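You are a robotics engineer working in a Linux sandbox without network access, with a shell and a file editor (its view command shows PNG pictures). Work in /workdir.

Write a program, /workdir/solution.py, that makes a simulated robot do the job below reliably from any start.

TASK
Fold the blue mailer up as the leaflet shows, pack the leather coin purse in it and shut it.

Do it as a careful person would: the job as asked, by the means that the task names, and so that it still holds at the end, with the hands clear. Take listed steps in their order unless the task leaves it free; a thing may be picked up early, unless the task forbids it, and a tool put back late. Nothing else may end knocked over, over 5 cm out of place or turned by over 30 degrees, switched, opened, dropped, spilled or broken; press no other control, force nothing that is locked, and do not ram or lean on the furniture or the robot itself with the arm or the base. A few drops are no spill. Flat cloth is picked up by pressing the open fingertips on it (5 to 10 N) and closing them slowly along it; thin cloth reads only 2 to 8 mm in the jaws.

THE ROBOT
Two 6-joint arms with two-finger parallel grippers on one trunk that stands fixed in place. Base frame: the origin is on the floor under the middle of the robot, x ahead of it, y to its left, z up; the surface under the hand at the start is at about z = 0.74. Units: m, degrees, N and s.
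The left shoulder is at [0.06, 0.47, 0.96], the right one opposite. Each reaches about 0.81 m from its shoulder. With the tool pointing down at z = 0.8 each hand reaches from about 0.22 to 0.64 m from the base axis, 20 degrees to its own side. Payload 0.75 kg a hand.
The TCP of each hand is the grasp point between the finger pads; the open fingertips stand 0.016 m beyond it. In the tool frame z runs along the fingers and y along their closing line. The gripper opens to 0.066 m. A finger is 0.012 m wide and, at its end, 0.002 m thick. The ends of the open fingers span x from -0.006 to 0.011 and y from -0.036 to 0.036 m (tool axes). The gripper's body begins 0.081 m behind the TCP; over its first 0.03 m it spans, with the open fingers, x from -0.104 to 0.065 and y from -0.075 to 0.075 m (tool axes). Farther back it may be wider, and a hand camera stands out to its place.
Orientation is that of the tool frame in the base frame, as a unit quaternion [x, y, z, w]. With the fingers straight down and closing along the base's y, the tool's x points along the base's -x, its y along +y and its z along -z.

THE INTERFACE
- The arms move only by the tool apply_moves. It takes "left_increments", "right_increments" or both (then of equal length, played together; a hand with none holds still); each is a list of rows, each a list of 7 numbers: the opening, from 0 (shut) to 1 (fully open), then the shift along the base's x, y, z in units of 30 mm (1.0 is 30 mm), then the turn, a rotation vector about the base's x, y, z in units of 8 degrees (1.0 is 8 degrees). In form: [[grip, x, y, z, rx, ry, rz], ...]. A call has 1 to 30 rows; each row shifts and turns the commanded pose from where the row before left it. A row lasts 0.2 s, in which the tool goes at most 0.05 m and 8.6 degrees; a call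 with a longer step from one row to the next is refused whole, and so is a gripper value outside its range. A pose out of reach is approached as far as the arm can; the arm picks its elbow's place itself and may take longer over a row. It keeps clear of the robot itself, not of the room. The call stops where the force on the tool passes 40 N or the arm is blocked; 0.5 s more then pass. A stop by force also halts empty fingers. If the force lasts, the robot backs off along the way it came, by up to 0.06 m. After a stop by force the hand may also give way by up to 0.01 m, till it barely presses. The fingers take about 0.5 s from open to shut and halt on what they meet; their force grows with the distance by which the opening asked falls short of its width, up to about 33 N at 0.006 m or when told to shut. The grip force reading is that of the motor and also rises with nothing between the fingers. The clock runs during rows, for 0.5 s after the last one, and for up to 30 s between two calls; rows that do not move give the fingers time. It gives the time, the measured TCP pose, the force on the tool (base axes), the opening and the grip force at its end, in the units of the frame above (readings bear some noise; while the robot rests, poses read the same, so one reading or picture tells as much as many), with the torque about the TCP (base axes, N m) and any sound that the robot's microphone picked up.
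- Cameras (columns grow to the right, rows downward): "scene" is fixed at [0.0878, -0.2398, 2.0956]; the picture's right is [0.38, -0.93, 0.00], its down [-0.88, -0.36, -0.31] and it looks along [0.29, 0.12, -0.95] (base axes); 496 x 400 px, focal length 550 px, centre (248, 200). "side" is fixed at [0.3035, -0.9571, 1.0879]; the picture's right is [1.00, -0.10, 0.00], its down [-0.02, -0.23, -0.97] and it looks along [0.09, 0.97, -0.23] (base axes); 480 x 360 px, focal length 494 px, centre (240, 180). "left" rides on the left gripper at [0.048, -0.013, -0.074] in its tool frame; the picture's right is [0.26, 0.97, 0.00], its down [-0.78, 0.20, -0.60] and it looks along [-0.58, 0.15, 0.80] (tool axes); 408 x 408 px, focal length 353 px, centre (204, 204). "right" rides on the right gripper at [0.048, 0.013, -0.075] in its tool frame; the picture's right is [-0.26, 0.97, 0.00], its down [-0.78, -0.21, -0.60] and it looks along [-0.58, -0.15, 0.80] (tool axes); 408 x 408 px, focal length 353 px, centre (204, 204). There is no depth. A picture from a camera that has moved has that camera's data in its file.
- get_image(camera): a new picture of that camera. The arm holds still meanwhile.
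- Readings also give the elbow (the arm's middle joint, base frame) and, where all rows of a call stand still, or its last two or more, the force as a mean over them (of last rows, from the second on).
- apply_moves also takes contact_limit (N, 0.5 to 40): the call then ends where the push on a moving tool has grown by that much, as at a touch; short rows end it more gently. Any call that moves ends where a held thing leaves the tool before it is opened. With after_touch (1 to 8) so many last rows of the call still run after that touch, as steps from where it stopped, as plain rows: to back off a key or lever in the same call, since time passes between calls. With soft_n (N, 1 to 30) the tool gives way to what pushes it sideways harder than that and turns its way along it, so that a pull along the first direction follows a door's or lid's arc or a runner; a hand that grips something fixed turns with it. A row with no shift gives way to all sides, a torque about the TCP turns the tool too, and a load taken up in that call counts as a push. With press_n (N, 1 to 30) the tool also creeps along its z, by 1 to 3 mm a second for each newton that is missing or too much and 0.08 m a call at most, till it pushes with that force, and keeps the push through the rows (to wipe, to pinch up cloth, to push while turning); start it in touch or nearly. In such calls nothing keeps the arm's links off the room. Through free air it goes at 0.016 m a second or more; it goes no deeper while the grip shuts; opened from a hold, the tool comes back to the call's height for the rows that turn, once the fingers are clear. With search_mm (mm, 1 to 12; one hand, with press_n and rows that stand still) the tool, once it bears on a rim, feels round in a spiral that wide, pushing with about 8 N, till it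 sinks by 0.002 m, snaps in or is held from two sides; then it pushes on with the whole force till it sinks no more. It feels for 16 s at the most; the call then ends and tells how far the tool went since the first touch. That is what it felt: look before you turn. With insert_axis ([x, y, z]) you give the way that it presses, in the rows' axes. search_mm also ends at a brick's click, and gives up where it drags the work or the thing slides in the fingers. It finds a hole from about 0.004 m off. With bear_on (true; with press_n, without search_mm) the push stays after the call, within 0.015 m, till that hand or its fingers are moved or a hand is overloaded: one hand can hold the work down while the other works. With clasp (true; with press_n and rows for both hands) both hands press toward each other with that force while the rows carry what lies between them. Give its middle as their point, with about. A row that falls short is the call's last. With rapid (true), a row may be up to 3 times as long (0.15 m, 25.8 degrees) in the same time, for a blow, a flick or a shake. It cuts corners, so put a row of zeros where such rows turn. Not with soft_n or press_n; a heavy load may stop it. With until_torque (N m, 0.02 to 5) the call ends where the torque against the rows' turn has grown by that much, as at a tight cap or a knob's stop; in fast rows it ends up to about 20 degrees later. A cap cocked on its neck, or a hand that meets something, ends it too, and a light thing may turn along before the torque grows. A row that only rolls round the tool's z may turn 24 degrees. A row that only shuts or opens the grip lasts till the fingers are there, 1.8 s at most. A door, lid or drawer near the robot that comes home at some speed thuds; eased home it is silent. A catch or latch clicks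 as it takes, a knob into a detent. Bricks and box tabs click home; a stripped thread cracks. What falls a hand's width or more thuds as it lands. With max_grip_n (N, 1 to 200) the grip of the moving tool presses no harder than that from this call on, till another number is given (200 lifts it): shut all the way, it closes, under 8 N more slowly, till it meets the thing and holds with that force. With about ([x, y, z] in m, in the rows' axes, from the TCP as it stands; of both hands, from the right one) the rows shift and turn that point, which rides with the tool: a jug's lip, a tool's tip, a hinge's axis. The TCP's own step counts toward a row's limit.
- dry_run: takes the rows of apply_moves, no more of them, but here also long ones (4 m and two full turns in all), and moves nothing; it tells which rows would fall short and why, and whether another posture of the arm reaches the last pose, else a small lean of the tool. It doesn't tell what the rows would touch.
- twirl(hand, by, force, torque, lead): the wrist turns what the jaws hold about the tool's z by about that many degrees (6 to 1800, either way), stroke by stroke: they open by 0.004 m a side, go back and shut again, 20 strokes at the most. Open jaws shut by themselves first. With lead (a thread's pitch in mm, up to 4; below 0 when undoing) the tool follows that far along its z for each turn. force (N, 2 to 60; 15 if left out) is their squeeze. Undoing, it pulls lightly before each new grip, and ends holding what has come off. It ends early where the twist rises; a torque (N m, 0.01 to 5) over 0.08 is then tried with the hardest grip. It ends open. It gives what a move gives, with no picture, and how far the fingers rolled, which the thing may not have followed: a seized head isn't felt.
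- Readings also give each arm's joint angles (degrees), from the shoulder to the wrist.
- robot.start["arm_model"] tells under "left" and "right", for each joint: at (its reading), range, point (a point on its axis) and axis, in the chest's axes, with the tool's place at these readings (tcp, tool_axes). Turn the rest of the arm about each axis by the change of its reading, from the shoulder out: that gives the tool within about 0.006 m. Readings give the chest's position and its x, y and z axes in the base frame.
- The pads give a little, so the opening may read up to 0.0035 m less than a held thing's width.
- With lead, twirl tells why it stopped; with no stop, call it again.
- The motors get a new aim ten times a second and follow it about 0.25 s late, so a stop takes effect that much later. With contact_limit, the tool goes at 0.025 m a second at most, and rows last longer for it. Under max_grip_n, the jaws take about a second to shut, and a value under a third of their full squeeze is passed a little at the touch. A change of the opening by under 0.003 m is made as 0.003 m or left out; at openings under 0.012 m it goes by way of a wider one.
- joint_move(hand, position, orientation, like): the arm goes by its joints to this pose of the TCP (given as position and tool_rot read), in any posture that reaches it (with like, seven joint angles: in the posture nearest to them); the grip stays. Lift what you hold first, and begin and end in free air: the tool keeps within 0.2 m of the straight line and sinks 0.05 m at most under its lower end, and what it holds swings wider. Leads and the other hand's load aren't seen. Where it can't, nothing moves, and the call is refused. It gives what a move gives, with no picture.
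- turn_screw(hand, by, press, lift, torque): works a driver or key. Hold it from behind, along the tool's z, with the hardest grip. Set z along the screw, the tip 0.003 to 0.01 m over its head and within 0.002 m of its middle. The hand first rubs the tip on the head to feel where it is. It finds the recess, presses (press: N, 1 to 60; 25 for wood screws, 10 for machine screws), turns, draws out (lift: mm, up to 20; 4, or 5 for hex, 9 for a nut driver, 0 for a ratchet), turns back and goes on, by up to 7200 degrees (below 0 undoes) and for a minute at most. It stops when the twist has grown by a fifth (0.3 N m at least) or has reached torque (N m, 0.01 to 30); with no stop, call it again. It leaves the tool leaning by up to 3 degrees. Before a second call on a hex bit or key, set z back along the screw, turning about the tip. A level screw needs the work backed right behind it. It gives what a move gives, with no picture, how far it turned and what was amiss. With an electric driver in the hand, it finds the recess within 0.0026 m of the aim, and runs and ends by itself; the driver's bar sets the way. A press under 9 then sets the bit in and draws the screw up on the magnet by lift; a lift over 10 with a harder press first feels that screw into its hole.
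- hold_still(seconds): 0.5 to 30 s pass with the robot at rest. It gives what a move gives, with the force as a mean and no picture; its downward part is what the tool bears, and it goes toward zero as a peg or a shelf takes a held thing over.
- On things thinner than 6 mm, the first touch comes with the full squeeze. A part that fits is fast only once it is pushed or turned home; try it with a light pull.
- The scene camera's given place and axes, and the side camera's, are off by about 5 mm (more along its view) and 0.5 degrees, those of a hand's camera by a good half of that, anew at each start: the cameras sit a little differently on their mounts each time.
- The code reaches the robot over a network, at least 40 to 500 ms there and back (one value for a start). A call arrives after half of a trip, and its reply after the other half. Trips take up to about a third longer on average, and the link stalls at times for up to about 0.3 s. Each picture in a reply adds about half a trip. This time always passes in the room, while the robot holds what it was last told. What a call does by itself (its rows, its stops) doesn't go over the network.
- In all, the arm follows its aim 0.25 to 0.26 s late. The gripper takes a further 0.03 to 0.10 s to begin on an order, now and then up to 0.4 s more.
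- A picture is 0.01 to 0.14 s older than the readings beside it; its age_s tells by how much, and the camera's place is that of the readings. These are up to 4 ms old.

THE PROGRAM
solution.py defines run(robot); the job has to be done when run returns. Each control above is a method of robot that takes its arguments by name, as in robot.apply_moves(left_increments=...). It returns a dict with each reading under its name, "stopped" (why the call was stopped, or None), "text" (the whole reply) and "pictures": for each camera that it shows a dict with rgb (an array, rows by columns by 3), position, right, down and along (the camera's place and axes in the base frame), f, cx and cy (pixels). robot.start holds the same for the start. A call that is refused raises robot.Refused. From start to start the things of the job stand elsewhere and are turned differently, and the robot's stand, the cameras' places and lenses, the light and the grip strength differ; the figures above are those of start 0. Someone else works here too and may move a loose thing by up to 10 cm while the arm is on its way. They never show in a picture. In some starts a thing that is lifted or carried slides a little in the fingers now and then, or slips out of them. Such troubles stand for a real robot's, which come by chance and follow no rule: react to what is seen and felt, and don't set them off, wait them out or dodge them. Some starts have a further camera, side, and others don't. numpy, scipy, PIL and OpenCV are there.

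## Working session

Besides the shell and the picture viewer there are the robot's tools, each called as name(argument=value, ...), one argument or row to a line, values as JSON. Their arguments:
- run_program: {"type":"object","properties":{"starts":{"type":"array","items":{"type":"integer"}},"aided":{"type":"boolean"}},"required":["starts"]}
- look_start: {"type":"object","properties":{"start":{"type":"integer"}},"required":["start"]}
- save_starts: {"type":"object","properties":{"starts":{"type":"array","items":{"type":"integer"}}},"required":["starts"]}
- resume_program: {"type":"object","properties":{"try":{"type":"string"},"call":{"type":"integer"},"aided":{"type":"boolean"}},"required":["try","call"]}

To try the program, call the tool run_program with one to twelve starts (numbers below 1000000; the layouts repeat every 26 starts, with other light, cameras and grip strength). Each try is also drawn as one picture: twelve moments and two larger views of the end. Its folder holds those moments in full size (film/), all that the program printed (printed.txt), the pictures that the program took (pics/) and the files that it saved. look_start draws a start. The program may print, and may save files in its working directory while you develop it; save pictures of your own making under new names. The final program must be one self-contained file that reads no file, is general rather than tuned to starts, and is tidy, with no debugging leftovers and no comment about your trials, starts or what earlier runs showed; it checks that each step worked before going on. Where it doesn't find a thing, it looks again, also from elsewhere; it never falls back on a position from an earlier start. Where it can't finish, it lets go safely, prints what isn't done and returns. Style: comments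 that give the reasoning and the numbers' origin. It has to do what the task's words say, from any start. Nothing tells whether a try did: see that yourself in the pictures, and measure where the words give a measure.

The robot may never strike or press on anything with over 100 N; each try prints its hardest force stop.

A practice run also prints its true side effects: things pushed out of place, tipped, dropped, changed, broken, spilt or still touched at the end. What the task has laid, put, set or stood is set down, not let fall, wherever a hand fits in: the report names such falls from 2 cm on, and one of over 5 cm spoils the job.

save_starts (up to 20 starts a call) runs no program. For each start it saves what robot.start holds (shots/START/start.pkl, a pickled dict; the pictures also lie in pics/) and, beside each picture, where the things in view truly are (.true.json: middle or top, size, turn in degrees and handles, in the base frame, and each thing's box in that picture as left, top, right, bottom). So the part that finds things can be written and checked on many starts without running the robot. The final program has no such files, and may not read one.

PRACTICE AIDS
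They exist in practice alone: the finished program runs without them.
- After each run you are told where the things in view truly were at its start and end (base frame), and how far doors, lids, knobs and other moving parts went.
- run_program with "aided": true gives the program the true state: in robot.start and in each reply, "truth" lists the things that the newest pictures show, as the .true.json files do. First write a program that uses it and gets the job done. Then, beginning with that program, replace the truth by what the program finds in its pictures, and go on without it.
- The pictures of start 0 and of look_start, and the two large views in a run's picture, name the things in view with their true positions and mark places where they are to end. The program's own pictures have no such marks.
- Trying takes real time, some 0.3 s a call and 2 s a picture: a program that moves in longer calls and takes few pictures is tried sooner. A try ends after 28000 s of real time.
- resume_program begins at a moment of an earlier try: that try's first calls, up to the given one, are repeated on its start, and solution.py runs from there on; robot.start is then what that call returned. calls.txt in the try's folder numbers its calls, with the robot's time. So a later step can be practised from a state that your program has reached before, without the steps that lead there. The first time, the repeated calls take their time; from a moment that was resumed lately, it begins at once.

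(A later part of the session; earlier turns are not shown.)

```bash
cd /workdir; ls; wc -l src/*; cat final.sh; cat go.sh
```

```text
__pycache__
an1.py
an2.py
an3.py
an4.py
an5.py
bak
cal0.py
d1.py
des.py
dry.py
e1.py
e10.py
e11.py
e12.py
e13.py
e14.py
e15.py
e16.py
e17.py
e18.py
e19.py
e2.py
e20.py
e21.py
e22.py
e23.py
e24.py
e25.py
e26.py
e3.py
e30.py
e4.py
e5.py
e6.py
e7.py
e8.py
e9.py
ed1.py
ed10.py
ed2.py
ed3.py
ed4.py
ed5.py
ed6.py
ed7.py
ed8.py
ed9.py
eq.py
eq2.py
ev.py
final.sh
fit0.py
fr.py
geo0.py
go.sh
gr.py
hf.py
jm.py
kin0.py
kp0.py
lf.py
lf2.py
lf3.py
lib0.py
lib1.py
lk.sh
ls.sh
mont.py
mv.py
o.sh
ov.py
pc.py
pics
probe.py
rect0.py
runs
sab.py
sab2.py
sab3.py
sab4.py
sab5.py
ser.py
shots
sl.py
sm.py
solution.py
src
start0
t1.py
t10.py
t11.py
t12.py
t2.py
t3.py
t4.py
t5.py
t6.py
t7.py
t8.py
t9.py
tab.py
tj.py
top.py
tr.py
v
vz.py
    13 src/0_head.py
   292 src/a_arm.py
   132 src/b_model.py
   426 src/c_vision.py
   278 src/d_moves.py
    77 src/dev.py
    61 src/dev2.py
   793 src/e_steps.py
    15 src/z_main.py
  2087 total
cat src/0_head.py src/a_arm.py src/b_model.py src/c_vision.py src/d_moves.py src/e_steps.py src/z_main.py | grep -v '^ *self\.note(' > solution.py
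python3 -m py_compile solution.py
cat src/a_arm.py src/b_model.py src/c_vision.py src/d_moves.py src/e_steps.py src/dev.py src/dev2.py > solution.py
for a in "$@"; do echo "$a" >> solution.py; done
python3 -m py_compile solution.py
```

```bash
cd /workdir; sed -n 1,420p src/e_steps.py
```

```text
# ---------------------------------------------------------------- the job
ATTEMPTS = 6                         # for each step
PARK = np.array([500.0, -340.0])     # where the purse waits: clear of the work, well within the right arm's reach
PURSE_GRIP = 41.0                    # told this, the jaws read 45 on the soft, 50 mm purse; empty ones get there
LIGHT_GRIP = 8                       # a squeeze under which the pads slide on the card


def rest_angle(most):
    """Card springs back. A crease is elastic up to 13 degrees; held farther for some seconds, it keeps
    about 0.62 of the rest. So a wall has to go to some 145 degrees to stay nearly upright."""
    return 0.62 * (most - 13)


class Job(Bench):
    """The steps. Places are given on the blank's outlines (see make_panels). A hand's lean is what keeps
    its wide body off the card and the other hand while its wrist stays bent."""

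    def __init__(self, robot):
        super().__init__(robot)
        self.places = ()      # where the mailer has to lie for the steps

    # -------- holding and moving the mailer
    def held_by(self, hand):
        """Taking hold shifts the mailer by a few mm; if it is much more, the hand has missed."""
        self.holder = hand
        self.note("hold", hand)
        if self.look() > 14:
            raise Failed("the mailer moved as it was taken hold of")

    def hold(self, hand, u, v, lean, roll=0):
        """Pin the card to the table with the shut fingertips; 24 N keep it from slipping under the 4 to 6 N
        of a fold. Near the robot's plate the hand leans away from it."""
        for towards in (0, -10, -20, -30):
            R = self.tilt(hand, lean, towards, roll)
            if hand_cloud(self.at(hand, u, v, 1), R, 0)[:, 0].min() > PLATE[0]:
                break
        self.go(**{hand: (self.at(hand, u, v, 20), R, 0)})
        self.rig.move(step=4, **{hand: [(self.at(hand, u, v, 1),)]})
        self.arm[hand].push = -24 * UP
        self.rig.move(**{hand: [self.arm[hand].goal()]})
        self.held_by(hand)

    def pinch(self, hand, p, R, gap, depth):
        """Slide the open fingers over a flap, along their own length, and shut them on its 2 mm."""
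        self.go(**{hand: (p - depth * R[:, 2], R, gap)})
        self.rig.move(wait=1, **{hand: [(p, R, gap)]})
        self.rig.move(wait=4, **{hand: [(p, R, 0)]})
        if not 0.6 < self.arm[hand].width < 4:
            raise Failed(f"the {hand} fingers did not shut on the card")

    def unpinch(self, hand, gap=36, depth=55):
        """The push ends before the jaws open, or the soft arm would lunge."""
        p, R = self.arm[hand].goal()
        self.rig.move(wait=3, **{hand: [(p, R, 0, np.zeros(3)), (p, R, gap)]})
        self.rig.move(**{hand: [(p - depth * R[:, 2],)]})
        if hand == self.holder:
            self.holder = None

    def hold_front(self, hand, force=12, lean=46):
        """Hold the box by its front wall, between the notch and the ear, and press it to the table."""
        p, R = self.at(hand, 31, -51.2, 29), self.tilt(hand, lean)
        self.pinch(hand, p, R, 36, 55)
        self.rig.move(**{hand: [(p, R, 0, -force * UP)]})
        self.held_by(hand)

    def hold_back(self, hand):
        """Hold the box by the foot of its lid, and draw the back wall upright, which takes about 3 N."""
        s, slope = SIDE[hand], self.m.fold["back"] + self.m.fold["lid"]

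        def foot(back):
            folds = {"back": back, "lid": slope - back}
            frame = self.m.frame("lid", folds)[0]
            return self.m.at(s * 56, 113, 0, "lid", folds), axes(frame @ (-s * sind(42), -cosd(42), 0), s * frame[:, 0])

        self.pinch(hand, *foot(self.m.fold["back"]), 36, 85)
        forward = -self.m.frame()[0][:, 1]
        # The push down comes first, or the box would slide along.
        self.rig.move(**{hand: [(*foot(self.m.fold["back"] + 2), 0, forward - 20 * UP)]})
        self.rig.move(step=2, **{hand: [(*foot(89), 0, 2.5 * forward - 20 * UP)]})
        self.m.fold.update(back=89, lid=slope - 89)
        self.loose |= {"back", "lid"}
        self.held_by(hand)
        # The soft arm may end 6 degrees short, and from 91 on the wall is in the way of the side wall's top.
        # The look has told the angle to half a degree, and a degree is 1 mm at the hand.
        self.rig.move(step=2, **{hand: [(self.arm[hand].goal()[0] + (88.5 - self.m.fold["back"]) * forward,)]})
        self.note("again", hand)

    def bring(self, x, y):
        """Square the mailer up to the robot at a place where both arms can work on it."""
        for _ in range(4):
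            if np.hypot(self.m.x - x, self.m.y - y) < 20 and abs(self.m.yaw + 90) < 6:
                return
            start = np.array([self.m.x, self.m.y, self.m.yaw])
            way = [Mailer(*pose) for pose in np.linspace(start, (x, y, -90), 6)]
            if all(self.m.fold[h + " outer"] < 12 for h in HANDS):
                self.slide(way)
            else:
                self.tow(way)
            self.m.x, self.m.y, self.m.yaw = x, y, -90
            self.look()
        raise Failed("the mailer would not be moved")

    def slide(self, way):
        """Drag the blank with a fingertip of each hand on it, as far apart as both can reach. The pads
        grip the card better than the table does."""
        spots = [(155, -15), (150, 30), (110, 10), (60, 0)]
        if self.m.fold["back"] < 3:
            spots += [(100, 160), (50, 130)]
        raised = self.m.cloud()
        raised = raised[raised[:, 2] > TABLE + 30]
        paths = {}
        for hand, arm in self.arm.items():
            for (u, v), lean in product(spots, ((8, 0), (22, 0), (36, 0), (36, 20))):
                path = [(m.at(SIDE[hand] * u, v, 0), leaning(m.yaw, hand, *lean, 90)) for m in way]
                if clearance(raised, path[0][0] + 12 * UP, path[0][1], 0) > 10 and all(
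                        arm.reaches(p, R, 15) and clearance(self.leaflet, p + 30 * UP, R, 0) > 20 for p, R in path):
                    paths[hand] = path
                    break
            else:
                raise Failed(f"the {hand} hand does not reach the blank")
        self.go(**{h: (path[0][0] + 60 * UP, path[0][1], 0) for h, path in paths.items()})
        self.rig.move(**{h: [(path[0][0] + 11 * UP,)] for h, path in paths.items()})
        self.rig.move(step=3, **{h: path[:1] for h, path in paths.items()})
        for hand, path in paths.items():
            # Along the way goes the table's friction, 0.4 of the push down.
            self.arm[hand].push = -11 * UP + 4.5 * unit(path[-1][0] - path[0][0])
        self.rig.move(step=10, **paths)
        for hand in HANDS:
            self.note("slid", hand)
            self.arm[hand].push = np.zeros(3)
        self.rig.move(**{h: [arm.goal(), (arm.goal()[0] + 60 * UP,)] for h, arm in self.arm.items()})

    def tow(self, way):
        """With its side flaps up, the box is drawn along by its front wall."""
        for hand, lean in product(HANDS if self.m.y > 0 else HANDS[::-1], (46, 30, 15)):
            stops = [(m.at(SIDE[hand] * 31, -51.2, 28), leaning(m.yaw, hand, lean)) for m in way]
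            if all(self.arm[hand].reaches(p, R, 15) and clearance(self.leaflet, p, R, 36) > 10 for p, R in stops):
                break
        else:
            raise Failed("neither hand reaches the box")
        self.hold_front(hand, 0, lean)
        self.aside()
        self.rig.move(step=10, **{hand: stops[1:]})
        self.unpinch(hand)

    # -------- the purse
    def draw_purse(self):
        """Draw a purse that lies too far for an upright hand nearer, with a fingertip on its top."""
        arm, top = self.arm["right"], np.array([*self.purse[:2], TABLE + 22])
        back = unit((arm.points[0] - top) * (1, 1, 0))

        def leant(lean):
            return axes(-sind(lean) * back - cosd(lean) * UP, back)

        lean = next((a for a in range(15, 61, 5) if arm.reaches(top + 40 * UP, leant(a), 10)), None)
        if lean is None or self.at_box(top):
            raise Failed("the purse is out of reach")
        self.go(right=(top + 40 * UP, leant(lean), 0))
        self.rig.move(step=5, right=[(top,), (top, None, 0, -6 * UP)])
        self.rig.move(step=8, right=[(top + 75 * back, leant(lean - 12), 0, 3 * back - 6 * UP)])
        self.note("drawn", "right")
        self.rise("right", (0, 0, 0), (0, 0, 40))

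    def take_purse(self):
        """Grip the purse across its width, with the fingertips 10 mm off the table. Returns where they are."""
        rig, arm = self.rig, self.arm["right"]
        self.find_purse()
        for _ in range(ATTEMPTS):
            x, y, yaw = self.purse
            p, yaw = np.array([x, y, TABLE + 10]), yaw % 180 - 180
            R, gap = axes(-UP, (cosd(yaw), sind(yaw), 0)), 60 if self.at_box(p) else OPEN
            if not arm.reaches(p + 50 * UP, R):
                self.draw_purse()
                self.find_purse()
                continue
            self.go(right=(p + 50 * UP, R, gap))
            # A last look from right above: the purse may have been moved meanwhile, and the jaws have
            # only 8 mm to spare on each side of it.
            seen = self.spot_purse("right", p, 30)
            if seen is None or np.linalg.norm(seen[:2] - p[:2]) > 15 or abs(sind(seen[2] - yaw)) > 0.15:
                if self.at_box(p):
                    self.look()
                self.find_purse()
                continue
            p += R[:, 1] * ((seen[:2] - p[:2]) @ R[:2, 1])
            rig.move(step=10, right=[(p + 35 * UP,), (p,)])
            rig.move(wait=5, right=[(p, R, PURSE_GRIP)])
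            self.note("purse", "right")
            if self.has_purse():
                return p
            rig.move(wait=2, right=[(p, R, gap)])
            rig.move(right=[(p + 60 * UP,)])
            self.find_purse()
        raise Failed("the purse could not be gripped")

    def has_purse(self):
        return PURSE_GRIP + 2 < self.arm["right"].width < 56

    def carry(self, stops, step=20):
        try:
            self.rig.move(step=step, carrying=True, right=stops)
        except Failed:
            if self.has_purse():
                # Lower it onto whatever is below, so that it does not fall when the hand lets go.
                self.rig.move(step=5, touch=10, right=[((*self.arm["right"].pose()[0][:2], TABLE + 10),)])
            raise
        if not self.has_purse():
            raise Failed("the purse slipped")

    def park_purse(self):
        """The blank needs the middle of the table. The purse travels 7 mm up, so that a slip is no fall."""
        p = self.take_purse()
        down, R = np.array([*PARK, p[2]]), axes(-UP, (0, -1, 0))
        self.carry([(p + 7 * UP,), (down + 7 * UP, R), (down,)])
        self.rig.move(wait=2, right=[(down, R, OPEN)])
        self.rig.move(right=[(down + 60 * UP,)])
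        self.purse = np.array([*PARK, -90])

    def pack(self):
        rig, p = self.rig, self.take_purse()
        # The purse has only about 25 mm of room all round in the box, so that has to be where it was.
        if self.update([self.view("scene"), self.view("left")]) > 15:
            raise Failed("the mailer was moved")
        # The hand leans 3 degrees away from the lid and keeps 15 mm forward till it is down between the walls.
        R = turn(np.radians(3) * self.m.frame()[0][:, 0]) @ self.tilt("right", 0)

        def stop(u, v, z, gap=PURSE_GRIP):
            return self.at("right", u, v, z), R, gap

        if self.at_box(p):
            self.carry([(p + 63 * UP,), stop(0, -15, 73)])
        else:
            # The purse is lifted only beside the box, and only to 14 mm over its walls.
            self.carry([(p + 8 * UP,), stop(185, -15, 18)])
            self.carry([stop(165, -15, 73), stop(0, -15, 73)])
        self.note("over", "right")
        self.carry([stop(0, -8, 60), stop(0, 2, 35), stop(0, 2, 13)], 8)
        self.note("in", "right")
        # It rests on the floor now. Opened wider than 55 mm, the fingers' backs would meet the walls.
        rig.move(wait=3, right=[stop(0, 2, 13, 55)])
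        rig.move(step=8, right=[stop(0, 2, 35, 55), stop(0, -12, 70, 55), stop(60, -20, 100, 55)])
        self.note("out", "right")
        self.purse = np.array([self.m.x, self.m.y, self.m.yaw])

    def packed(self):
        """Whether the purse lies on the box's floor, clear of where the wings come down, 75 mm to each side."""
        for camera in ("scene", "right"):
            seen = self.spot_purse(camera, (self.m.x, self.m.y), 110)
            if seen is not None:
                self.purse = seen
                corners = PURSE @ turn(UP * np.radians(seen[2] - self.m.yaw)).T
                return (np.abs(corners[:, :2] + self.in_box(seen)) < (73, 53)).all()
        return False

    # -------- front and back walls
    def scoop(self, inward, lean_to, lean, roll, gap):
        """A hand whose outer pad faces inward, tipped up by roll, and where that pad's lowest corner is.
        With the jaws shut, the back of a fingertip stands in for the pad."""
        along = np.cross(inward, UP)
        R = turn(np.radians(roll) * along)
        along = along * np.sign(along @ self.m.frame()[0] @ (*lean_to, 0))
        R = R @ axes(-sind(lean) * along - cosd(lean) * UP, along)
        return R, 5 * R[:, 0] + (-gap / 2 if gap else 2) * R[:, 1] * np.sign(R[:, 1] @ inward)

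    def swung(self, hinge, angle, bends):
        """The folds with this crease at an angle. bends: softer creases farther out, which give way
        first, and by how much at the most."""
        turned = angle - self.m.fold[hinge]
        return {hinge: angle, **{name: self.m.fold[name] + np.clip(turned, 0, most) for name, most in bends.items()}}

    def peel(self, hand, hinge, panel, edge, inward, lean_to, lean, top, bends, release=True):
        """Raise a flap that lies low, by friction: a pad is pressed against its edge with 5 N and takes it up.
        Once the flap is steep it rests against the pad by itself, and the push eases off."""
        rig, arm, m = self.rig, self.arm[hand], self.m
        rest, flat_inward = m.fold[hinge], unit((*inward, 0))
        inward = m.frame()[0] @ flat_inward
        R, corner = self.scoop(inward, lean_to, lean, 5, OPEN)
        height = m.at(*edge, -1, panel)[2] - TABLE
        outside = m.at(*edge, -1, panel) - 5 * inward - corner
        self.loose |= {hinge, panel, *bends}
        self.go(**{hand: (outside + 25 * UP, R, OPEN)})
        rig.move(step=8, **{hand: [(outside + 8 * UP,)]})
        # The edge is only 2 mm high, so the table has to tell how low the fingertip really is.
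        rig.move(step=3, **{hand: [(outside - min(height + 3, 12) * UP,)]})
        sink = (arm.pose()[0] - outside)[2] * UP

        def stop(angle, load, off=0.0):
            folds = self.swung(hinge, angle, bends)
            radial = m.frame(panel, folds)[0] @ flat_inward
            return m.at(*edge, -1, panel, folds) + 1.6 * radial - off * inward + sink - corner, R, OPEN, load * radial

        def load(angle):
            return np.interp(angle, (24, 44), (5, 0))

        # The pad clings to the table, and slides up to the edge only as the push down fades.
        pushes = [6 * inward - (height < 6) * down * UP for down in (8, 8, 6, 4, 2, 0, 0, -1, -1)]
        rig.move(**{hand: [(stop(rest, 0)[0], R, OPEN, push) for push in pushes]})
        self.note("engaged", hand)
        angles = rest + np.r_[0.5, 1, 2, 3:24:1.5, 24:90:3]      # slowest where the hold is weakest
        rig.move(step=8, wait=10 * (top > 40), **{hand: [stop(a, load(a)) for a in (*angles[angles < top], top)]})
        self.note("peeled", hand)
        if release:
            rig.move(**{hand: [stop(0.8 * top, load(top)), stop(0.6 * top, load(top)), stop(0.45 * top, 0, 8)]})
            self.rise(hand, (0, 0, 25))
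            m.fold[hinge] = rest_angle(top) - 3      # held only briefly, and the flap's weight bears on it

    def fold(self, hinge, panel, edge, lean, top, overlap, gap, dwell, late_roll, bends=None, load=0):
        """The left hand folds a flap whose edge is already off the table, with a finger that reaches under
        that edge by overlap. The flap is held at top for dwell seconds, while its crease sets, and is then
        led back to where it rests. load: the force that it takes at its edge."""
        rig, m, bends = self.rig, self.m, bends or {}
        rest = m.fold[hinge]
        inward = -m.frame()[0] @ (*PANELS[hinge][2], 0)
        overlap = min(overlap, m.at(*edge, -1, panel)[2] - TABLE - 1)
        # The back of a shut finger slopes by 0.47, and looks steeper the more the hand leans.
        wedge = 0 if gap else np.degrees(np.arctan(0.47 / cosd(lean)))

        def stop(angle, off=0.0):
            folds = self.swung(hinge, angle, bends)
            normal, slope = m.frame(panel, folds)[0][:, 2], sum(folds.values())
            roll = np.interp(slope, (50, 80), (20, late_roll))
            R, corner = self.scoop(inward, (-1, 0), lean, roll, gap)
            down = max(slope, 90 - roll + wedge)
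            tip = m.at(*edge, -1, panel, folds) + overlap * (cosd(down) * inward - sind(down) * UP)
            push = 0 if off else load * np.clip((angle - rest) / 12, 0, 1)
            direction = unit(normal + 0.5 * cosd(min(slope, 90)) * inward)      # tipped by the pad's friction
            return tip + (0.7 - off) * inward - corner, R, gap, push * direction

        first, R = stop(rest, 7)[:2]
        self.loose |= {hinge, panel, *bends}
        self.go(left=(first - (overlap + 20) * R[:, 2], R, gap))
        rig.move(step=5, left=[(first,), stop(rest)])
        self.note("under", "left")
        rig.move(step=12, left=[stop(a) for a in np.arange(rest + 3, top, 4)] + [stop(top)])
        self.note("folded", "left")
        rig.robot.hold_still(seconds=dwell)
        self.note("folded", "left")
        back = max(rest, rest_angle(top))
        rig.move(left=[stop(a, 1) for a in np.linspace(top - 5, back, 5)] + [stop(back, 5)])
        p, R = self.arm["left"].goal()
        rig.move(left=[(p - (overlap + 25) * R[:, 2],)])
        m.fold[hinge] = back

    def lift_lid(self):
        """Get the far end of the blank off the table, by the far edge of the left wing. That is taken near
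        its root and pushed square to it, since the wing itself is too soft to carry the lid."""
        self.hold("right", -40, -6, 42)
        edge = (-88, 188.9)
        # The first lift only leaves room under the edge for a safer hold in the second.
        tops = (62,) if self.m.at(*edge, -1, "left wing")[2] > TABLE + 7 else (24, 62)
        for top in tops:
            self.peel("left", "back", "left wing", edge, (0.315, -0.949), (-1, 0), 30, top, {"lid": 13})
        self.rise("right", (0, 0, 30))

    def back_wall(self):
        """The lid is the lever. Past about 145 degrees the roots of the ears wedge against the side flaps."""
        self.hold("right", 119, -8, 46)
        self.fold("back", "left wing", (-72, 191.5), lean=40, top=146, overlap=26, gap=0, dwell=20, late_roll=20,
                  bends={"lid": 12})
        self.rise("right", (0, 0, 20))

    def crease_front(self):
        """The low front wall takes 4 N at its edge, too much to peel. So it is pinned, and the rest of the
        box is tipped up by the lid: after that the wall's edge stays off the table."""
        rig = self.rig
        self.hold("right", 18, -76, 42, -90)
        self.loose |= {"front", "back", "lid"}

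        def on_lid(lid):
            frame = self.m.frame("lid", {"lid": lid})[0]
            return self.m.at(-66, 158, 0, "lid", {"lid": lid}), axes(frame @ (sind(65), -cosd(65), 0), frame[:, 0])

        lid = self.m.fold["lid"]
        self.pinch("left", *on_lid(lid), 40, 70)
        self.note("pinched", "left")
        if lid > 4:
            # A lid that hangs over the box would be in the way of the next folds: it is bent back past
            # its elastic range, so that it rests straight.
            rig.move(wait=8, left=[on_lid(-0.7 * lid - 14)])
            self.note("straight", "left")
            rig.move(left=[on_lid(0)])
            self.m.fold["lid"] = 0
        p, R = on_lid(self.m.fold["lid"])
        pivot, axis = self.m.at(0, -51.2, 0), self.m.frame()[0][:, 0]

        def stop(angle):
            tip = turn(np.radians(angle) * axis)
            return pivot + tip @ (p - pivot), tip @ R

        rig.move(step=10, wait=10, left=[stop(a) for a in np.linspace(4, 40, 10)])
        self.note("tipped", "left")
        # The pin comes off where the crease is at rest, or laying the box down would undo it.
        rig.move(step=10, left=[stop(a) for a in np.linspace(35, 18, 4)])
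        self.rise("right", (0, 0, 25), (60, 0, 20))
        rig.move(step=10, left=[stop(a) for a in np.linspace(15, 0, 4)])
        self.unpinch("left", 40, 70)
        self.m.fold["front"] = rest_angle(40)

    def lift_front(self):
        """While the wall is low, the floor has to be pinned close to its crease, or it lifts instead."""
        self.hold("right", 20, -11, 42, -90)
        self.fold("front", "front", (-38, -98.6), lean=15, top=76, overlap=9, gap=40, dwell=3, late_roll=12, load=4)
        self.rise("right", (0, 0, 20))

    def front_wall(self):
        """The wall now swings over the floor, so the pin moves out onto the side flap."""
        self.hold("right", 115, 5, 44)
        self.fold("front", "front", (-30, -98.6), lean=15, top=140, overlap=9, gap=0, dwell=20, late_roll=15, load=4)
        self.rise("right", (0, 0, 20))

    # -------- ears and side walls
    @staticmethod
    def sweeping_gap(angle, radius):
        """The jaws' gap while a pad sweeps a flap round at this radius. From square on, the other pad
        closes in on the panel that carries the flap: 8 mm off at first, in touch by 135 degrees."""
        return 44 if angle < 88 else max(12, 2.2 + radius * sind(angle) + np.interp(angle, (112, 135), (8, 0)))

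    def ear(self, hand, wall):
```

```bash
cd /workdir; sed -n 420,800p src/e_steps.py; cat src/z_main.py src/0_head.py
```

```text
    def ear(self, hand, wall):
        """One finger sweeps the ear round, low down, so that the wall hardly leans. From square on the
        other finger backs the wall up and the jaws squeeze the ear towards it, to 150 degrees."""
        m, rig, s, panel = self.m, self.rig, SIDE[hand], f"{hand} {wall} ear"
        behind = 1 if wall == "back" else -1
        B = m.frame()[0]

        def stop(angle, off=0.0):
            radius, z, lean = (np.interp(angle, (70, 150), ends) for ends in ((27, 20), (10, 24), (50, 62)))
            # Even so the wall leans in by some 5 degrees.
            folds = {panel: angle, wall: np.interp(angle, (60, 95), (m.fold[wall], min(90, m.fold[wall] + 5)))}
            pad = m.at(s * (84.2 + radius), behind * (50.2 + z), -1 - off, panel, folds)
            pad += 3 * s * sind(min(angle, 90)) * B[:, 0]      # the fingertip's corner is 3 mm ahead of its middle
            gap = self.sweeping_gap(angle, radius)
            return pad + behind * gap / 2 * B[:, 1], self.tilt(hand, lean), gap

        rest = m.fold[panel]
        first, R, gap = stop(rest, 18 * cosd(min(rest, 60)))
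        self.loose |= {panel, wall}
        self.go(**{hand: (first - 25 * R[:, 2], R, gap)})
        rig.move(step=8, **{hand: [(first,)] + [stop(a) for a in np.arange(rest, 86, 10)]})
        self.note("swept", hand)
        rig.move(step=8, wait=1, **{hand: [stop(a) for a in (90, 90, 105, 120, 135, 150)]})
        self.note("squeezed", hand)
        rig.robot.hold_still(seconds=10)
        self.note("squeezed", hand)
        rig.move(**{hand: [stop(a) for a in (135, 120, 105, 90, 87)] + [stop(85, 12)]})
        p, R = self.arm[hand].goal()
        rig.move(**{hand: [(p - 30 * R[:, 2],)]})
        m.fold[panel] = 90

    def ears(self, hand):
        self.hold_front(OTHER[hand])
        for wall in ("front", "back"):
            if self.m.fold[f"{hand} {wall} ear"] < 76:
                self.ear(hand, wall)
                self.look()
        self.unpinch(OTHER[hand])

    def finger(self, hand, which, u, z, lean, gap):
        """The pose that has the outer (1) or inner (-1) fingertip at (u, z), with the jaws across the side
        wall. It is 18 mm forward of the middle and not quite square, to keep the hand off the lid."""
        half = which * gap / 2
        tip = self.at(hand, u - half * cosd(lean), -18, z + half * sind(lean))
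        return tip, self.tilt(hand, lean, 0, -78), gap, np.zeros(3)

    def raise_side(self, hand):
        """Peel a side flap off the table and push it upright against the ears. The finger's places follow
        the flap's end, which curls inward since the top's two creases are softer than the wall's."""
        rig, s, tip = self.rig, SIDE[hand], partial(self.finger, hand, 1, lean=20, gap=50)
        outer, top, inner = (f"{hand} {name}" for name in ("outer", "top", "inner"))
        edge = (s * 185.5, -18)
        self.hold_front(OTHER[hand])
        self.loose |= {outer, top, inner}
        if self.m.at(*edge, -1, inner)[2] < TABLE + 25:
            # As with the lid, the first lift makes room for the second.
            for angle, release in ((22, True), (16, False)):
                self.peel(hand, outer, inner, edge, (-s, 0), (0, 1), 0, angle, {top: 22, inner: 22}, release)
        else:
            self.go(**{hand: tip(200, 40)})
            rig.move(step=8, **{hand: [tip(195, 8), tip(174, 14), tip(162, 31)]})
        rig.move(step=8, wait=10, **{hand: [tip(145, 46), tip(122, 58), tip(95, 63), tip(72, 62)]})
        self.note("up", hand)
        rig.move(**{hand: [tip(120, 70), tip(160, 115)]})
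        self.m.fold.update({outer: rest_angle(90), top: rest_angle(35)})
        self.unpinch(OTHER[hand])

    def roll_side(self, hand):
        """The inner finger rolls the inner wall over the ears while the outer one backs the wall up."""
        rig, tip = self.rig, partial(self.finger, hand, -1)

        def straddle(u, z, outer_z):
            """The inner fingertip at (u, z), the outer one on the outer wall, which stands at u = 87."""
            return tip(u, z, np.degrees(np.arctan2(z - outer_z, 87 - u)), np.hypot(z - outer_z, 87 - u))

        # The open jaws keep the outer finger 30 mm lower than the inner one, so that it also gets under a
        # wall that has sprung open again, whose top is then only 36 mm high.
        way = [tip(152, 64, 18, 56), tip(100, 66, 25, OPEN), tip(69, 59, 27, OPEN), tip(54, 61, 28, 62)]
        self.go(**{hand: tip(152, 100, 18, 56)})
        rig.move(step=10, **{hand: [*way, straddle(48, 61, 39)]})
        self.note("over", hand)
        # An arc of some 35 mm about the wall's top. The pauses between its parts let the soft arm catch up.
        for part in ([(47, 50, 35)], [(49, 40, 30), (54, 30, 25)], [(61, 24, 23)]):
            rig.move(step=5, **{hand: [straddle(*p) for p in part]})
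            self.note("down", hand)

    def on_side(self, hand, u, z, gap, down=0):
        """An upright hand with its jaws across the side wall, near the tab."""
        return self.at(hand, u, -14, z), self.tilt(hand, 0, 0, -90), gap, -down * UP

    def draw_tab(self, hand):
        """Pinch the rolled wall low down, which brings the tab over its slot, then let a light grip
        slide down the wall to draw the tab in. The finished wall's middle is at u = 83."""
        rig, stop = self.rig, partial(self.on_side, hand)
        rig.move(step=5, **{hand: [stop(77, 15, 21)]})
        self.note("low", hand)
        rig.move(wait=3, **{hand: [stop(83, 15, 0)]})
        # A grip does not ease reliably once it is shut, so the jaws open a little and shut anew. They may
        # overshoot their limit, and from about 20 N on they would clamp the two walls together.
        for _ in range(ATTEMPTS):
            rig.move(wait=3, **{hand: [stop(83, 15, 13)]})
            rig.move(wait=7, grip=LIGHT_GRIP, **{hand: [stop(83, 15, 0)]})
            self.note("light", hand)
            if self.arm[hand].squeeze < 19:
                break
        # The push takes the sliding fingertips another 5 mm down, to just over the floor.
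        rig.move(step=3, wait=2, grip=LIGHT_GRIP, **{hand: [stop(83, 9, 0, 12)]})
        self.note("slid", hand)
        rig.move(wait=2, grip=LIGHT_GRIP, **{hand: [stop(83, 9, 0), stop(83, 9, 22)]})
        rig.move(**{hand: [stop(83, 70, 22)]})

    def press_side(self, hand, force):
        """Press on the wall's top, which is 49 mm high."""
        stop = partial(self.on_side, hand)
        self.go(**{hand: stop(83, 66, 3)})
        self.rig.move(step=3, wait=3, **{hand: [stop(83, 50, 3), stop(83, 49, 3, force)]})
        self.note("pressed", hand)
        self.rig.move(**{hand: [stop(83, 75, 3)]})

    def side_wall(self, hand):
        """Roll a side wall and press its top till the tab has clicked home. Till one side is locked the back
        wall leans outward and lifts its ears into the way, so the other hand holds it upright."""
        rig, other, outer = self.rig, OTHER[hand], hand + " outer"
        creases = {outer, hand + " top", hand + " inner"}

        def standing():
            """With its tab out of the slot, the wall springs back to about 50 degrees, if not always at once."""
            return self.m.fold[outer] >= 82

        if standing():
            self.loose |= creases
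        (self.hold_front if self.m.firm else self.hold_back)(other)
        self.loose |= creases
        if not (rig.clicked and standing()):
            if standing():
                self.go(**{hand: self.on_side(hand, 83, 70, 28)})
                rig.move(step=10, **{hand: [self.on_side(hand, 83, 25, 28)]})
            else:
                self.roll_side(hand)
            self.draw_tab(hand)
            self.m.fold.update(dict.fromkeys(creases, 90.0))
            if not rig.clicked:
                self.look()
        for force in (18, 26):      # catches take up to about 25 N
            if standing():
                self.press_side(hand, force)
            if rig.clicked:
                break
        self.unpinch(other, depth=55 if self.m.firm else 85)
        self.loose |= creases
        self.look()
        if rig.clicked and standing():
            rig.clicked = False
            self.m.firm |= {hinge for hinge in self.m.fold if hinge.startswith(hand) and "wing" not in hinge}
            if other + " outer" in self.m.firm:
                self.m.firm |= {"front", "back"}
            self.m.fold.update(dict.fromkeys(self.m.firm, 90.0))

    # -------- the lid
    def bend_by_tuck(self, gap, bent, rest):
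        """Take the tuck flap by its end, hold the lid and the flap at the angles bent, and let go at rest."""
        def stop(lid, tuck):
            folds = {"lid": lid, "tuck": tuck}
            frame = self.m.frame("tuck", folds)[0]
            return self.m.at(54, 222, 0, "tuck", folds), axes(frame @ (-cosd(15), -sind(15), 0), frame[:, 1])

        self.hold_front("left")
        start = self.m.fold["lid"], self.m.fold["tuck"]
        self.pinch("right", *stop(*start), gap, 50)
        self.rig.move(step=10, right=[stop(*angles) for angles in np.linspace(start, bent, 19)[1:]])
        self.rig.robot.hold_still(seconds=15)
        self.note("bent", "right")
        self.rig.move(step=10, right=[stop(*angles) for angles in np.linspace(bent, rest, 9)])
        self.unpinch("right", 20)
        self.m.fold["lid"], self.m.fold["tuck"] = rest
        self.unpinch("left")

    def crease_tuck(self):
        """Held at 130 degrees, the flap rests at about 70, from where a finger can bend it in for shutting."""
        try:
            self.bend_by_tuck(36, (0, 130), (0, 70))
        finally:
            self.loose |= {"lid", "tuck"}

    def open_lid(self):
        """The hand's rail reaches 75 mm to each side, so the lid has to lean back for the purse to go in."""
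        tuck = self.m.fold["tuck"]
        try:
            self.bend_by_tuck(22, (-62, tuck), (-30, tuck))
        finally:
            self.loose |= {"lid"}

    def wing(self, hand):
        """As with an ear, one finger sweeps the wing round, and the jaws then squeeze it towards the lid.
        It goes to 160 degrees, since it has to rest at over 90 to come down inside the side wall."""
        self.hold_front(OTHER[hand])
        m, rig, s, panel = self.m, self.rig, SIDE[hand], hand + " wing"

        def stop(angle, off=0.0, gap=None):
            radius = np.interp(angle, (70, 115, 160), (30, 27, 42))
            v, lean = (np.interp(angle, (70, 150), ends) for ends in ((142, 156), (62, 72)))
            # The lid is soft: it gives way by up to 15 degrees while the wing is pushed.
            folds = {panel: angle, "lid": m.fold["lid"] + np.interp(angle, (0, 15, 60, 95, 120), (0, 15, 14, 5, 2))}
            frame = m.frame("lid", folds)[0]
            pad = m.at(s * (77.1 + radius), v, -1, panel, folds) + off * frame[:, 2]
            pad += 3 * s * sind(min(angle, 90)) * frame[:, 0]
            gap = gap or self.sweeping_gap(angle, radius)
            return pad - gap / 2 * frame[:, 2], axes(frame @ (-s * sind(lean), -cosd(lean), 0), s * frame[:, 0]), gap

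        rest = m.fold[panel]
        first, R, gap = stop(rest, -18 - 0.8 * np.interp(rest, (0, 15, 60), (0, 15, 0)))
        self.loose |= {panel, "lid"}
        self.go(**{hand: (first - 25 * R[:, 2], R, gap)})
        rig.move(step=8, **{hand: [(first,)] + [stop(a) for a in np.arange(rest, 46, 10)]})
        self.note("half", hand)
        rig.move(step=8, **{hand: [stop(a) for a in np.arange(55, 86, 10)]})
        self.note("swept", hand)
        rig.move(step=8, wait=1, **{hand: [stop(a) for a in (90, 90, 105, 120, 135, 150, 160)]})
        self.note("squeezed", hand)
        rig.robot.hold_still(seconds=12)
        # A pad that draws back over the wing would drag it open like a pawl, so it first lifts clear.
        rig.move(step=5, wait=2, **{hand: [stop(160, off, off + 16 + off / 4) for off in (10, 20, 30, 40)]})
        self.note("lifted", hand)
        p, R = self.arm[hand].goal()
        rig.move(**{hand: [(p - 75 * R[:, 2],)]})
        m.fold[panel] = 93
        self.unpinch(OTHER[hand])

    def hold_rim(self):
        """Pin the box by the top of its left wall, the one place that the closing lid leaves free."""
        R, rim = self.tilt("left", 29), self.at("left", 88, -28, 49)
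        self.go(left=(rim + 19 * UP, R, 0))
        self.rig.move(step=4, left=[(rim,)])
        self.rig.move(left=[(rim, R, 0, -16 * UP)])
        self.held_by("left")

    def shut(self):
        """Push the lid over, bend the tuck flap in between the fingers, lead it behind the front wall, press."""
        for hand in HANDS:
            if self.m.fold["lid"] < 25 and self.m.fold[hand + " wing"] < 82:
                self.wing(hand)
                self.look()
        self.hold_rim()
        self.loose |= {"lid", "tuck"}
        m, rig = self.m, self.rig
        B = m.frame()[0]

        def jaws(rear, roll, gap, push):
            """The hand comes from the right, with its rear fingertip here; that tip's edge is 4 mm lower."""
            tip = turn(np.radians(roll) * B[:, 0])
            return rear + tip @ (4 * UP - gap / 2 * B[:, 1]), tip @ self.tilt("right", 58), gap, B @ push

        def on_lid(lid, gap, off=0.0, down=0.0):
            """The rear fingertip lies on the lid, 22 mm behind the tuck's crease."""
            slope = max(lid, 0)
            rear = m.at(25, 198.4, -1 - off, "lid", {"lid": lid}) + 22 * B @ (0, sind(slope), -cosd(slope))
            return jaws(rear, 0, gap, (0, 0, -down))

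        def on_corner(lid, tuck, reach=21):
            """The front fingertip lies on the tuck flap, the rear one on the lid. The flap takes up to 4 N."""
            folds, roll = {"lid": lid, "tuck": tuck}, np.interp(tuck, (65, 112), (0, 15))
            front = m.at(25, 198.4 + reach, -1, "tuck", folds)
            across, normal = B @ (0, cosd(roll), sind(roll)), m.frame("lid", folds)[0][:, 2]
            gap = (m.at(25, 198.4, -1, "lid", folds) - front) @ normal / (across @ normal)
            return jaws(front + gap * across, roll, gap, (0, roll / 4, -roll / 8))

        rest = min(m.fold["lid"], 55)
        first = on_lid(rest, 62, 8 + max(0, m.fold["lid"] - 55))
        self.go(right=(first[0] - 45 * first[1][:, 2], *first[1:3]))
        rig.move(right=[first])
        rig.move(step=8, right=[on_lid(a, 62) for a in np.arange(rest, max(rest + 1, 52), 4)])
        self.note("pushed", "right")
        # A wing that stands out comes down on the side wall with the lid at 31 degrees, 25 mm short of here.
        if np.linalg.norm(self.arm["right"].pose()[0] - self.arm["right"].goal()[0]) > 12:
            self.loose |= {"left wing", "right wing"}
            raise Failed("a wing catches on the side wall")
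        if rest < 40:
            # A lid that still springs hard would wedge its corner deep into the jaws, so it is first
            # creased: down to 80 degrees, where the flap hangs just clear of the front wall, and back.
            rig.move(step=8, right=[on_lid(a, 62) for a in range(56, 83, 4)])
            rig.robot.hold_still(seconds=6)
            self.note("creased", "right")
            rig.move(step=8, wait=20, right=[on_lid(a, 62) for a in range(76, 51, -4)])
            self.note("back", "right")
        # With the lid at 66 degrees the flap's edge passes the front wall's top; bent to 118, it is well inside.
        rig.move(step=8, wait=2, right=[on_corner(55, a) for a in (65, 65, 80, 95, 108, 118)])
        self.note("cornered", "right")
        rig.move(step=4, right=[on_corner(a, 118) for a in (59, 62, 65, 68)])
        self.note("entering", "right")
        # The front finger climbs the flap as that sinks behind the wall.
        way = (71, 115, 20), (74, 112, 18), (77, 108, 15), (80, 104, 12)
        rig.move(step=4, right=[on_corner(*stop) for stop in way])
        self.note("entered", "right")
        rig.move(step=5, right=[on_lid(81, 36), on_lid(82, 45), on_lid(85, 50), on_lid(90, 50)])
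        self.note("down", "right")
        rig.move(wait=5, right=[on_lid(90, 50, 0, 12)])
        self.note("pressed", "right")
        rig.move(step=5, wait=2, right=[on_lid(90, 50, 30)])
        self.note("off", "right")
        self.m.fold.update(lid=90, tuck=90)
        self.rise("left", (10, 0, 25))

    # -------- the order of the work
    def steps(self):
        """(what it achieves, whether that is so, how to do it, where the mailer has to lie for it).
        Each angle lies some 10 degrees under what the step aims at, and is still enough for the next step.
        A lid whose flap has missed the box springs back to about 50 degrees."""
        def folded(least, *hinges):
            return lambda: all(self.m.fold[hinge] >= least for hinge in hinges)

        def raised(hand):
            return lambda: self.m.at(SIDE[hand] * 185.5, 0, 0, hand + " inner")[2] > TABLE + 62

        def locked(hand):
            return lambda: hand + " outer" in self.m.firm

        def lid_slope():
            return self.m.fold["back"] + self.m.fold["lid"]

        near, middle, front, far = self.places
        return [
            ("the purse out of the way", lambda: self.find_purse()[1] < PARK[1] + 40, self.park_purse, None),
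            ("the lid off the table", lambda: lid_slope() > 20, self.lift_lid, near),
            ("the back wall up", folded(72, "back"), self.back_wall, middle),
            ("the front wall creased", folded(9, "front"), self.crease_front, front),
            ("the front wall half up", folded(28, "front"), self.lift_front, front),
            ("the front wall up", folded(72, "front"), self.front_wall, front),
            *[(f"the {h} ears in", folded(76, h + " front ear", h + " back ear"), partial(self.ears, h), far)
              for h in HANDS],
            *[(f"the {h} wall up", raised(h), partial(self.raise_side, h), far) for h in HANDS],
            *[(f"the {h} wall rolled and locked", locked(h), partial(self.side_wall, h), far) for h in HANDS],
            ("the tuck flap folded", folded(58, "tuck"), self.crease_tuck, far),
            *[(f"the {h} wing folded", folded(85, h + " wing"), partial(self.wing, h), far) for h in HANDS[::-1]],
            ("the lid wide open", lambda: lid_slope() < 68, self.open_lid, far),
            ("the purse packed", self.packed, self.pack, far),
            ("the lid shut", folded(85, "lid"), self.shut, far),
        ]

    def prepare(self):
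        """Gauge the arms, and choose where on the table the work is to lie."""
        def leaflet(y, width):
            return self.leaflet[np.abs(self.leaflet[:, 1] - y) < width, 0].min(initial=np.inf)

        self.survey()
        # The table is known to reach as near as the blank lay. The flat blank has to be near for the left
        # hand to get behind its wing, with its far edge (v = 240) short of the leaflet; the box has to be
        # farther off, for the hands to work at its front clear of the robot's plate.
        edge = self.m.cloud()[:, 0].min()
        x = max(min(320, leaflet(40, 75) - 253), edge + 35)
        y = 40 + max(0, x - 330)
        front, far = max(410, edge + 85), max(min(400, leaflet(0, 240) - 145), edge + 85)
        self.places = (x, y), (max(x, 285), y), (front, 0), (far, 0)
        self.look()

    def achieve(self, name, done, action, place):
        """Work at a step till a fresh look shows that it is done."""
        look = None
        for attempt in range(ATTEMPTS + 1):
            try:
                if look:
                    look()
                if done():
                    return
                if attempt < ATTEMPTS:
                    if place:
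                        self.bring(*place)
                    action()
                look = self.look
            except (Failed, self.rig.robot.Refused) as mishap:
                print(f"While getting {name}: {mishap}")
                self.note("MISHAP %s" % mishap)
                self.back_off()
                look = self.look_anew
        raise Failed(f"{ATTEMPTS} attempts did not get {name}")


def run(robot):
    job, undone = Job(robot), ["the mailer found, folded, packed and shut"]
    try:
        job.prepare()
        steps = job.steps()
        for k, step in enumerate(steps):
            undone = [name for name, *_ in steps[k:]]
            job.achieve(*step)
        print("The mailer is folded, packed and shut.")
    except Exception as mishap:
        # Whatever the reason, the hands must not be left holding or pressing anything.
        print(f"Stopped: {mishap}. Not done: {'; '.join(undone)}.")
        job.back_off()
"""Fold the blue mailer from its flat blank, pack the coin purse in it and shut it.

The order is the leaflet's: long walls up, ears in, side walls up, side walls rolled over the ears and
locked, tuck flap and wings folded, lid shut. The purse goes in just before the lid comes down.

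The card is modelled as stiff panels on springy creases. The flat blank first serves as a gauge for
the arms' and cameras' errors. From then on one hand holds the work while the other folds, mostly by
pushing a crease well past its mark so that it springs back to it. After each step the model is fitted
to fresh pictures, and the step is repeated until they show that it is done.

Lengths are in mm, forces in N and angles in degrees, except for joint angles and rotation vectors,
which are in radians. Only the calls to the robot use metres.
"""
```

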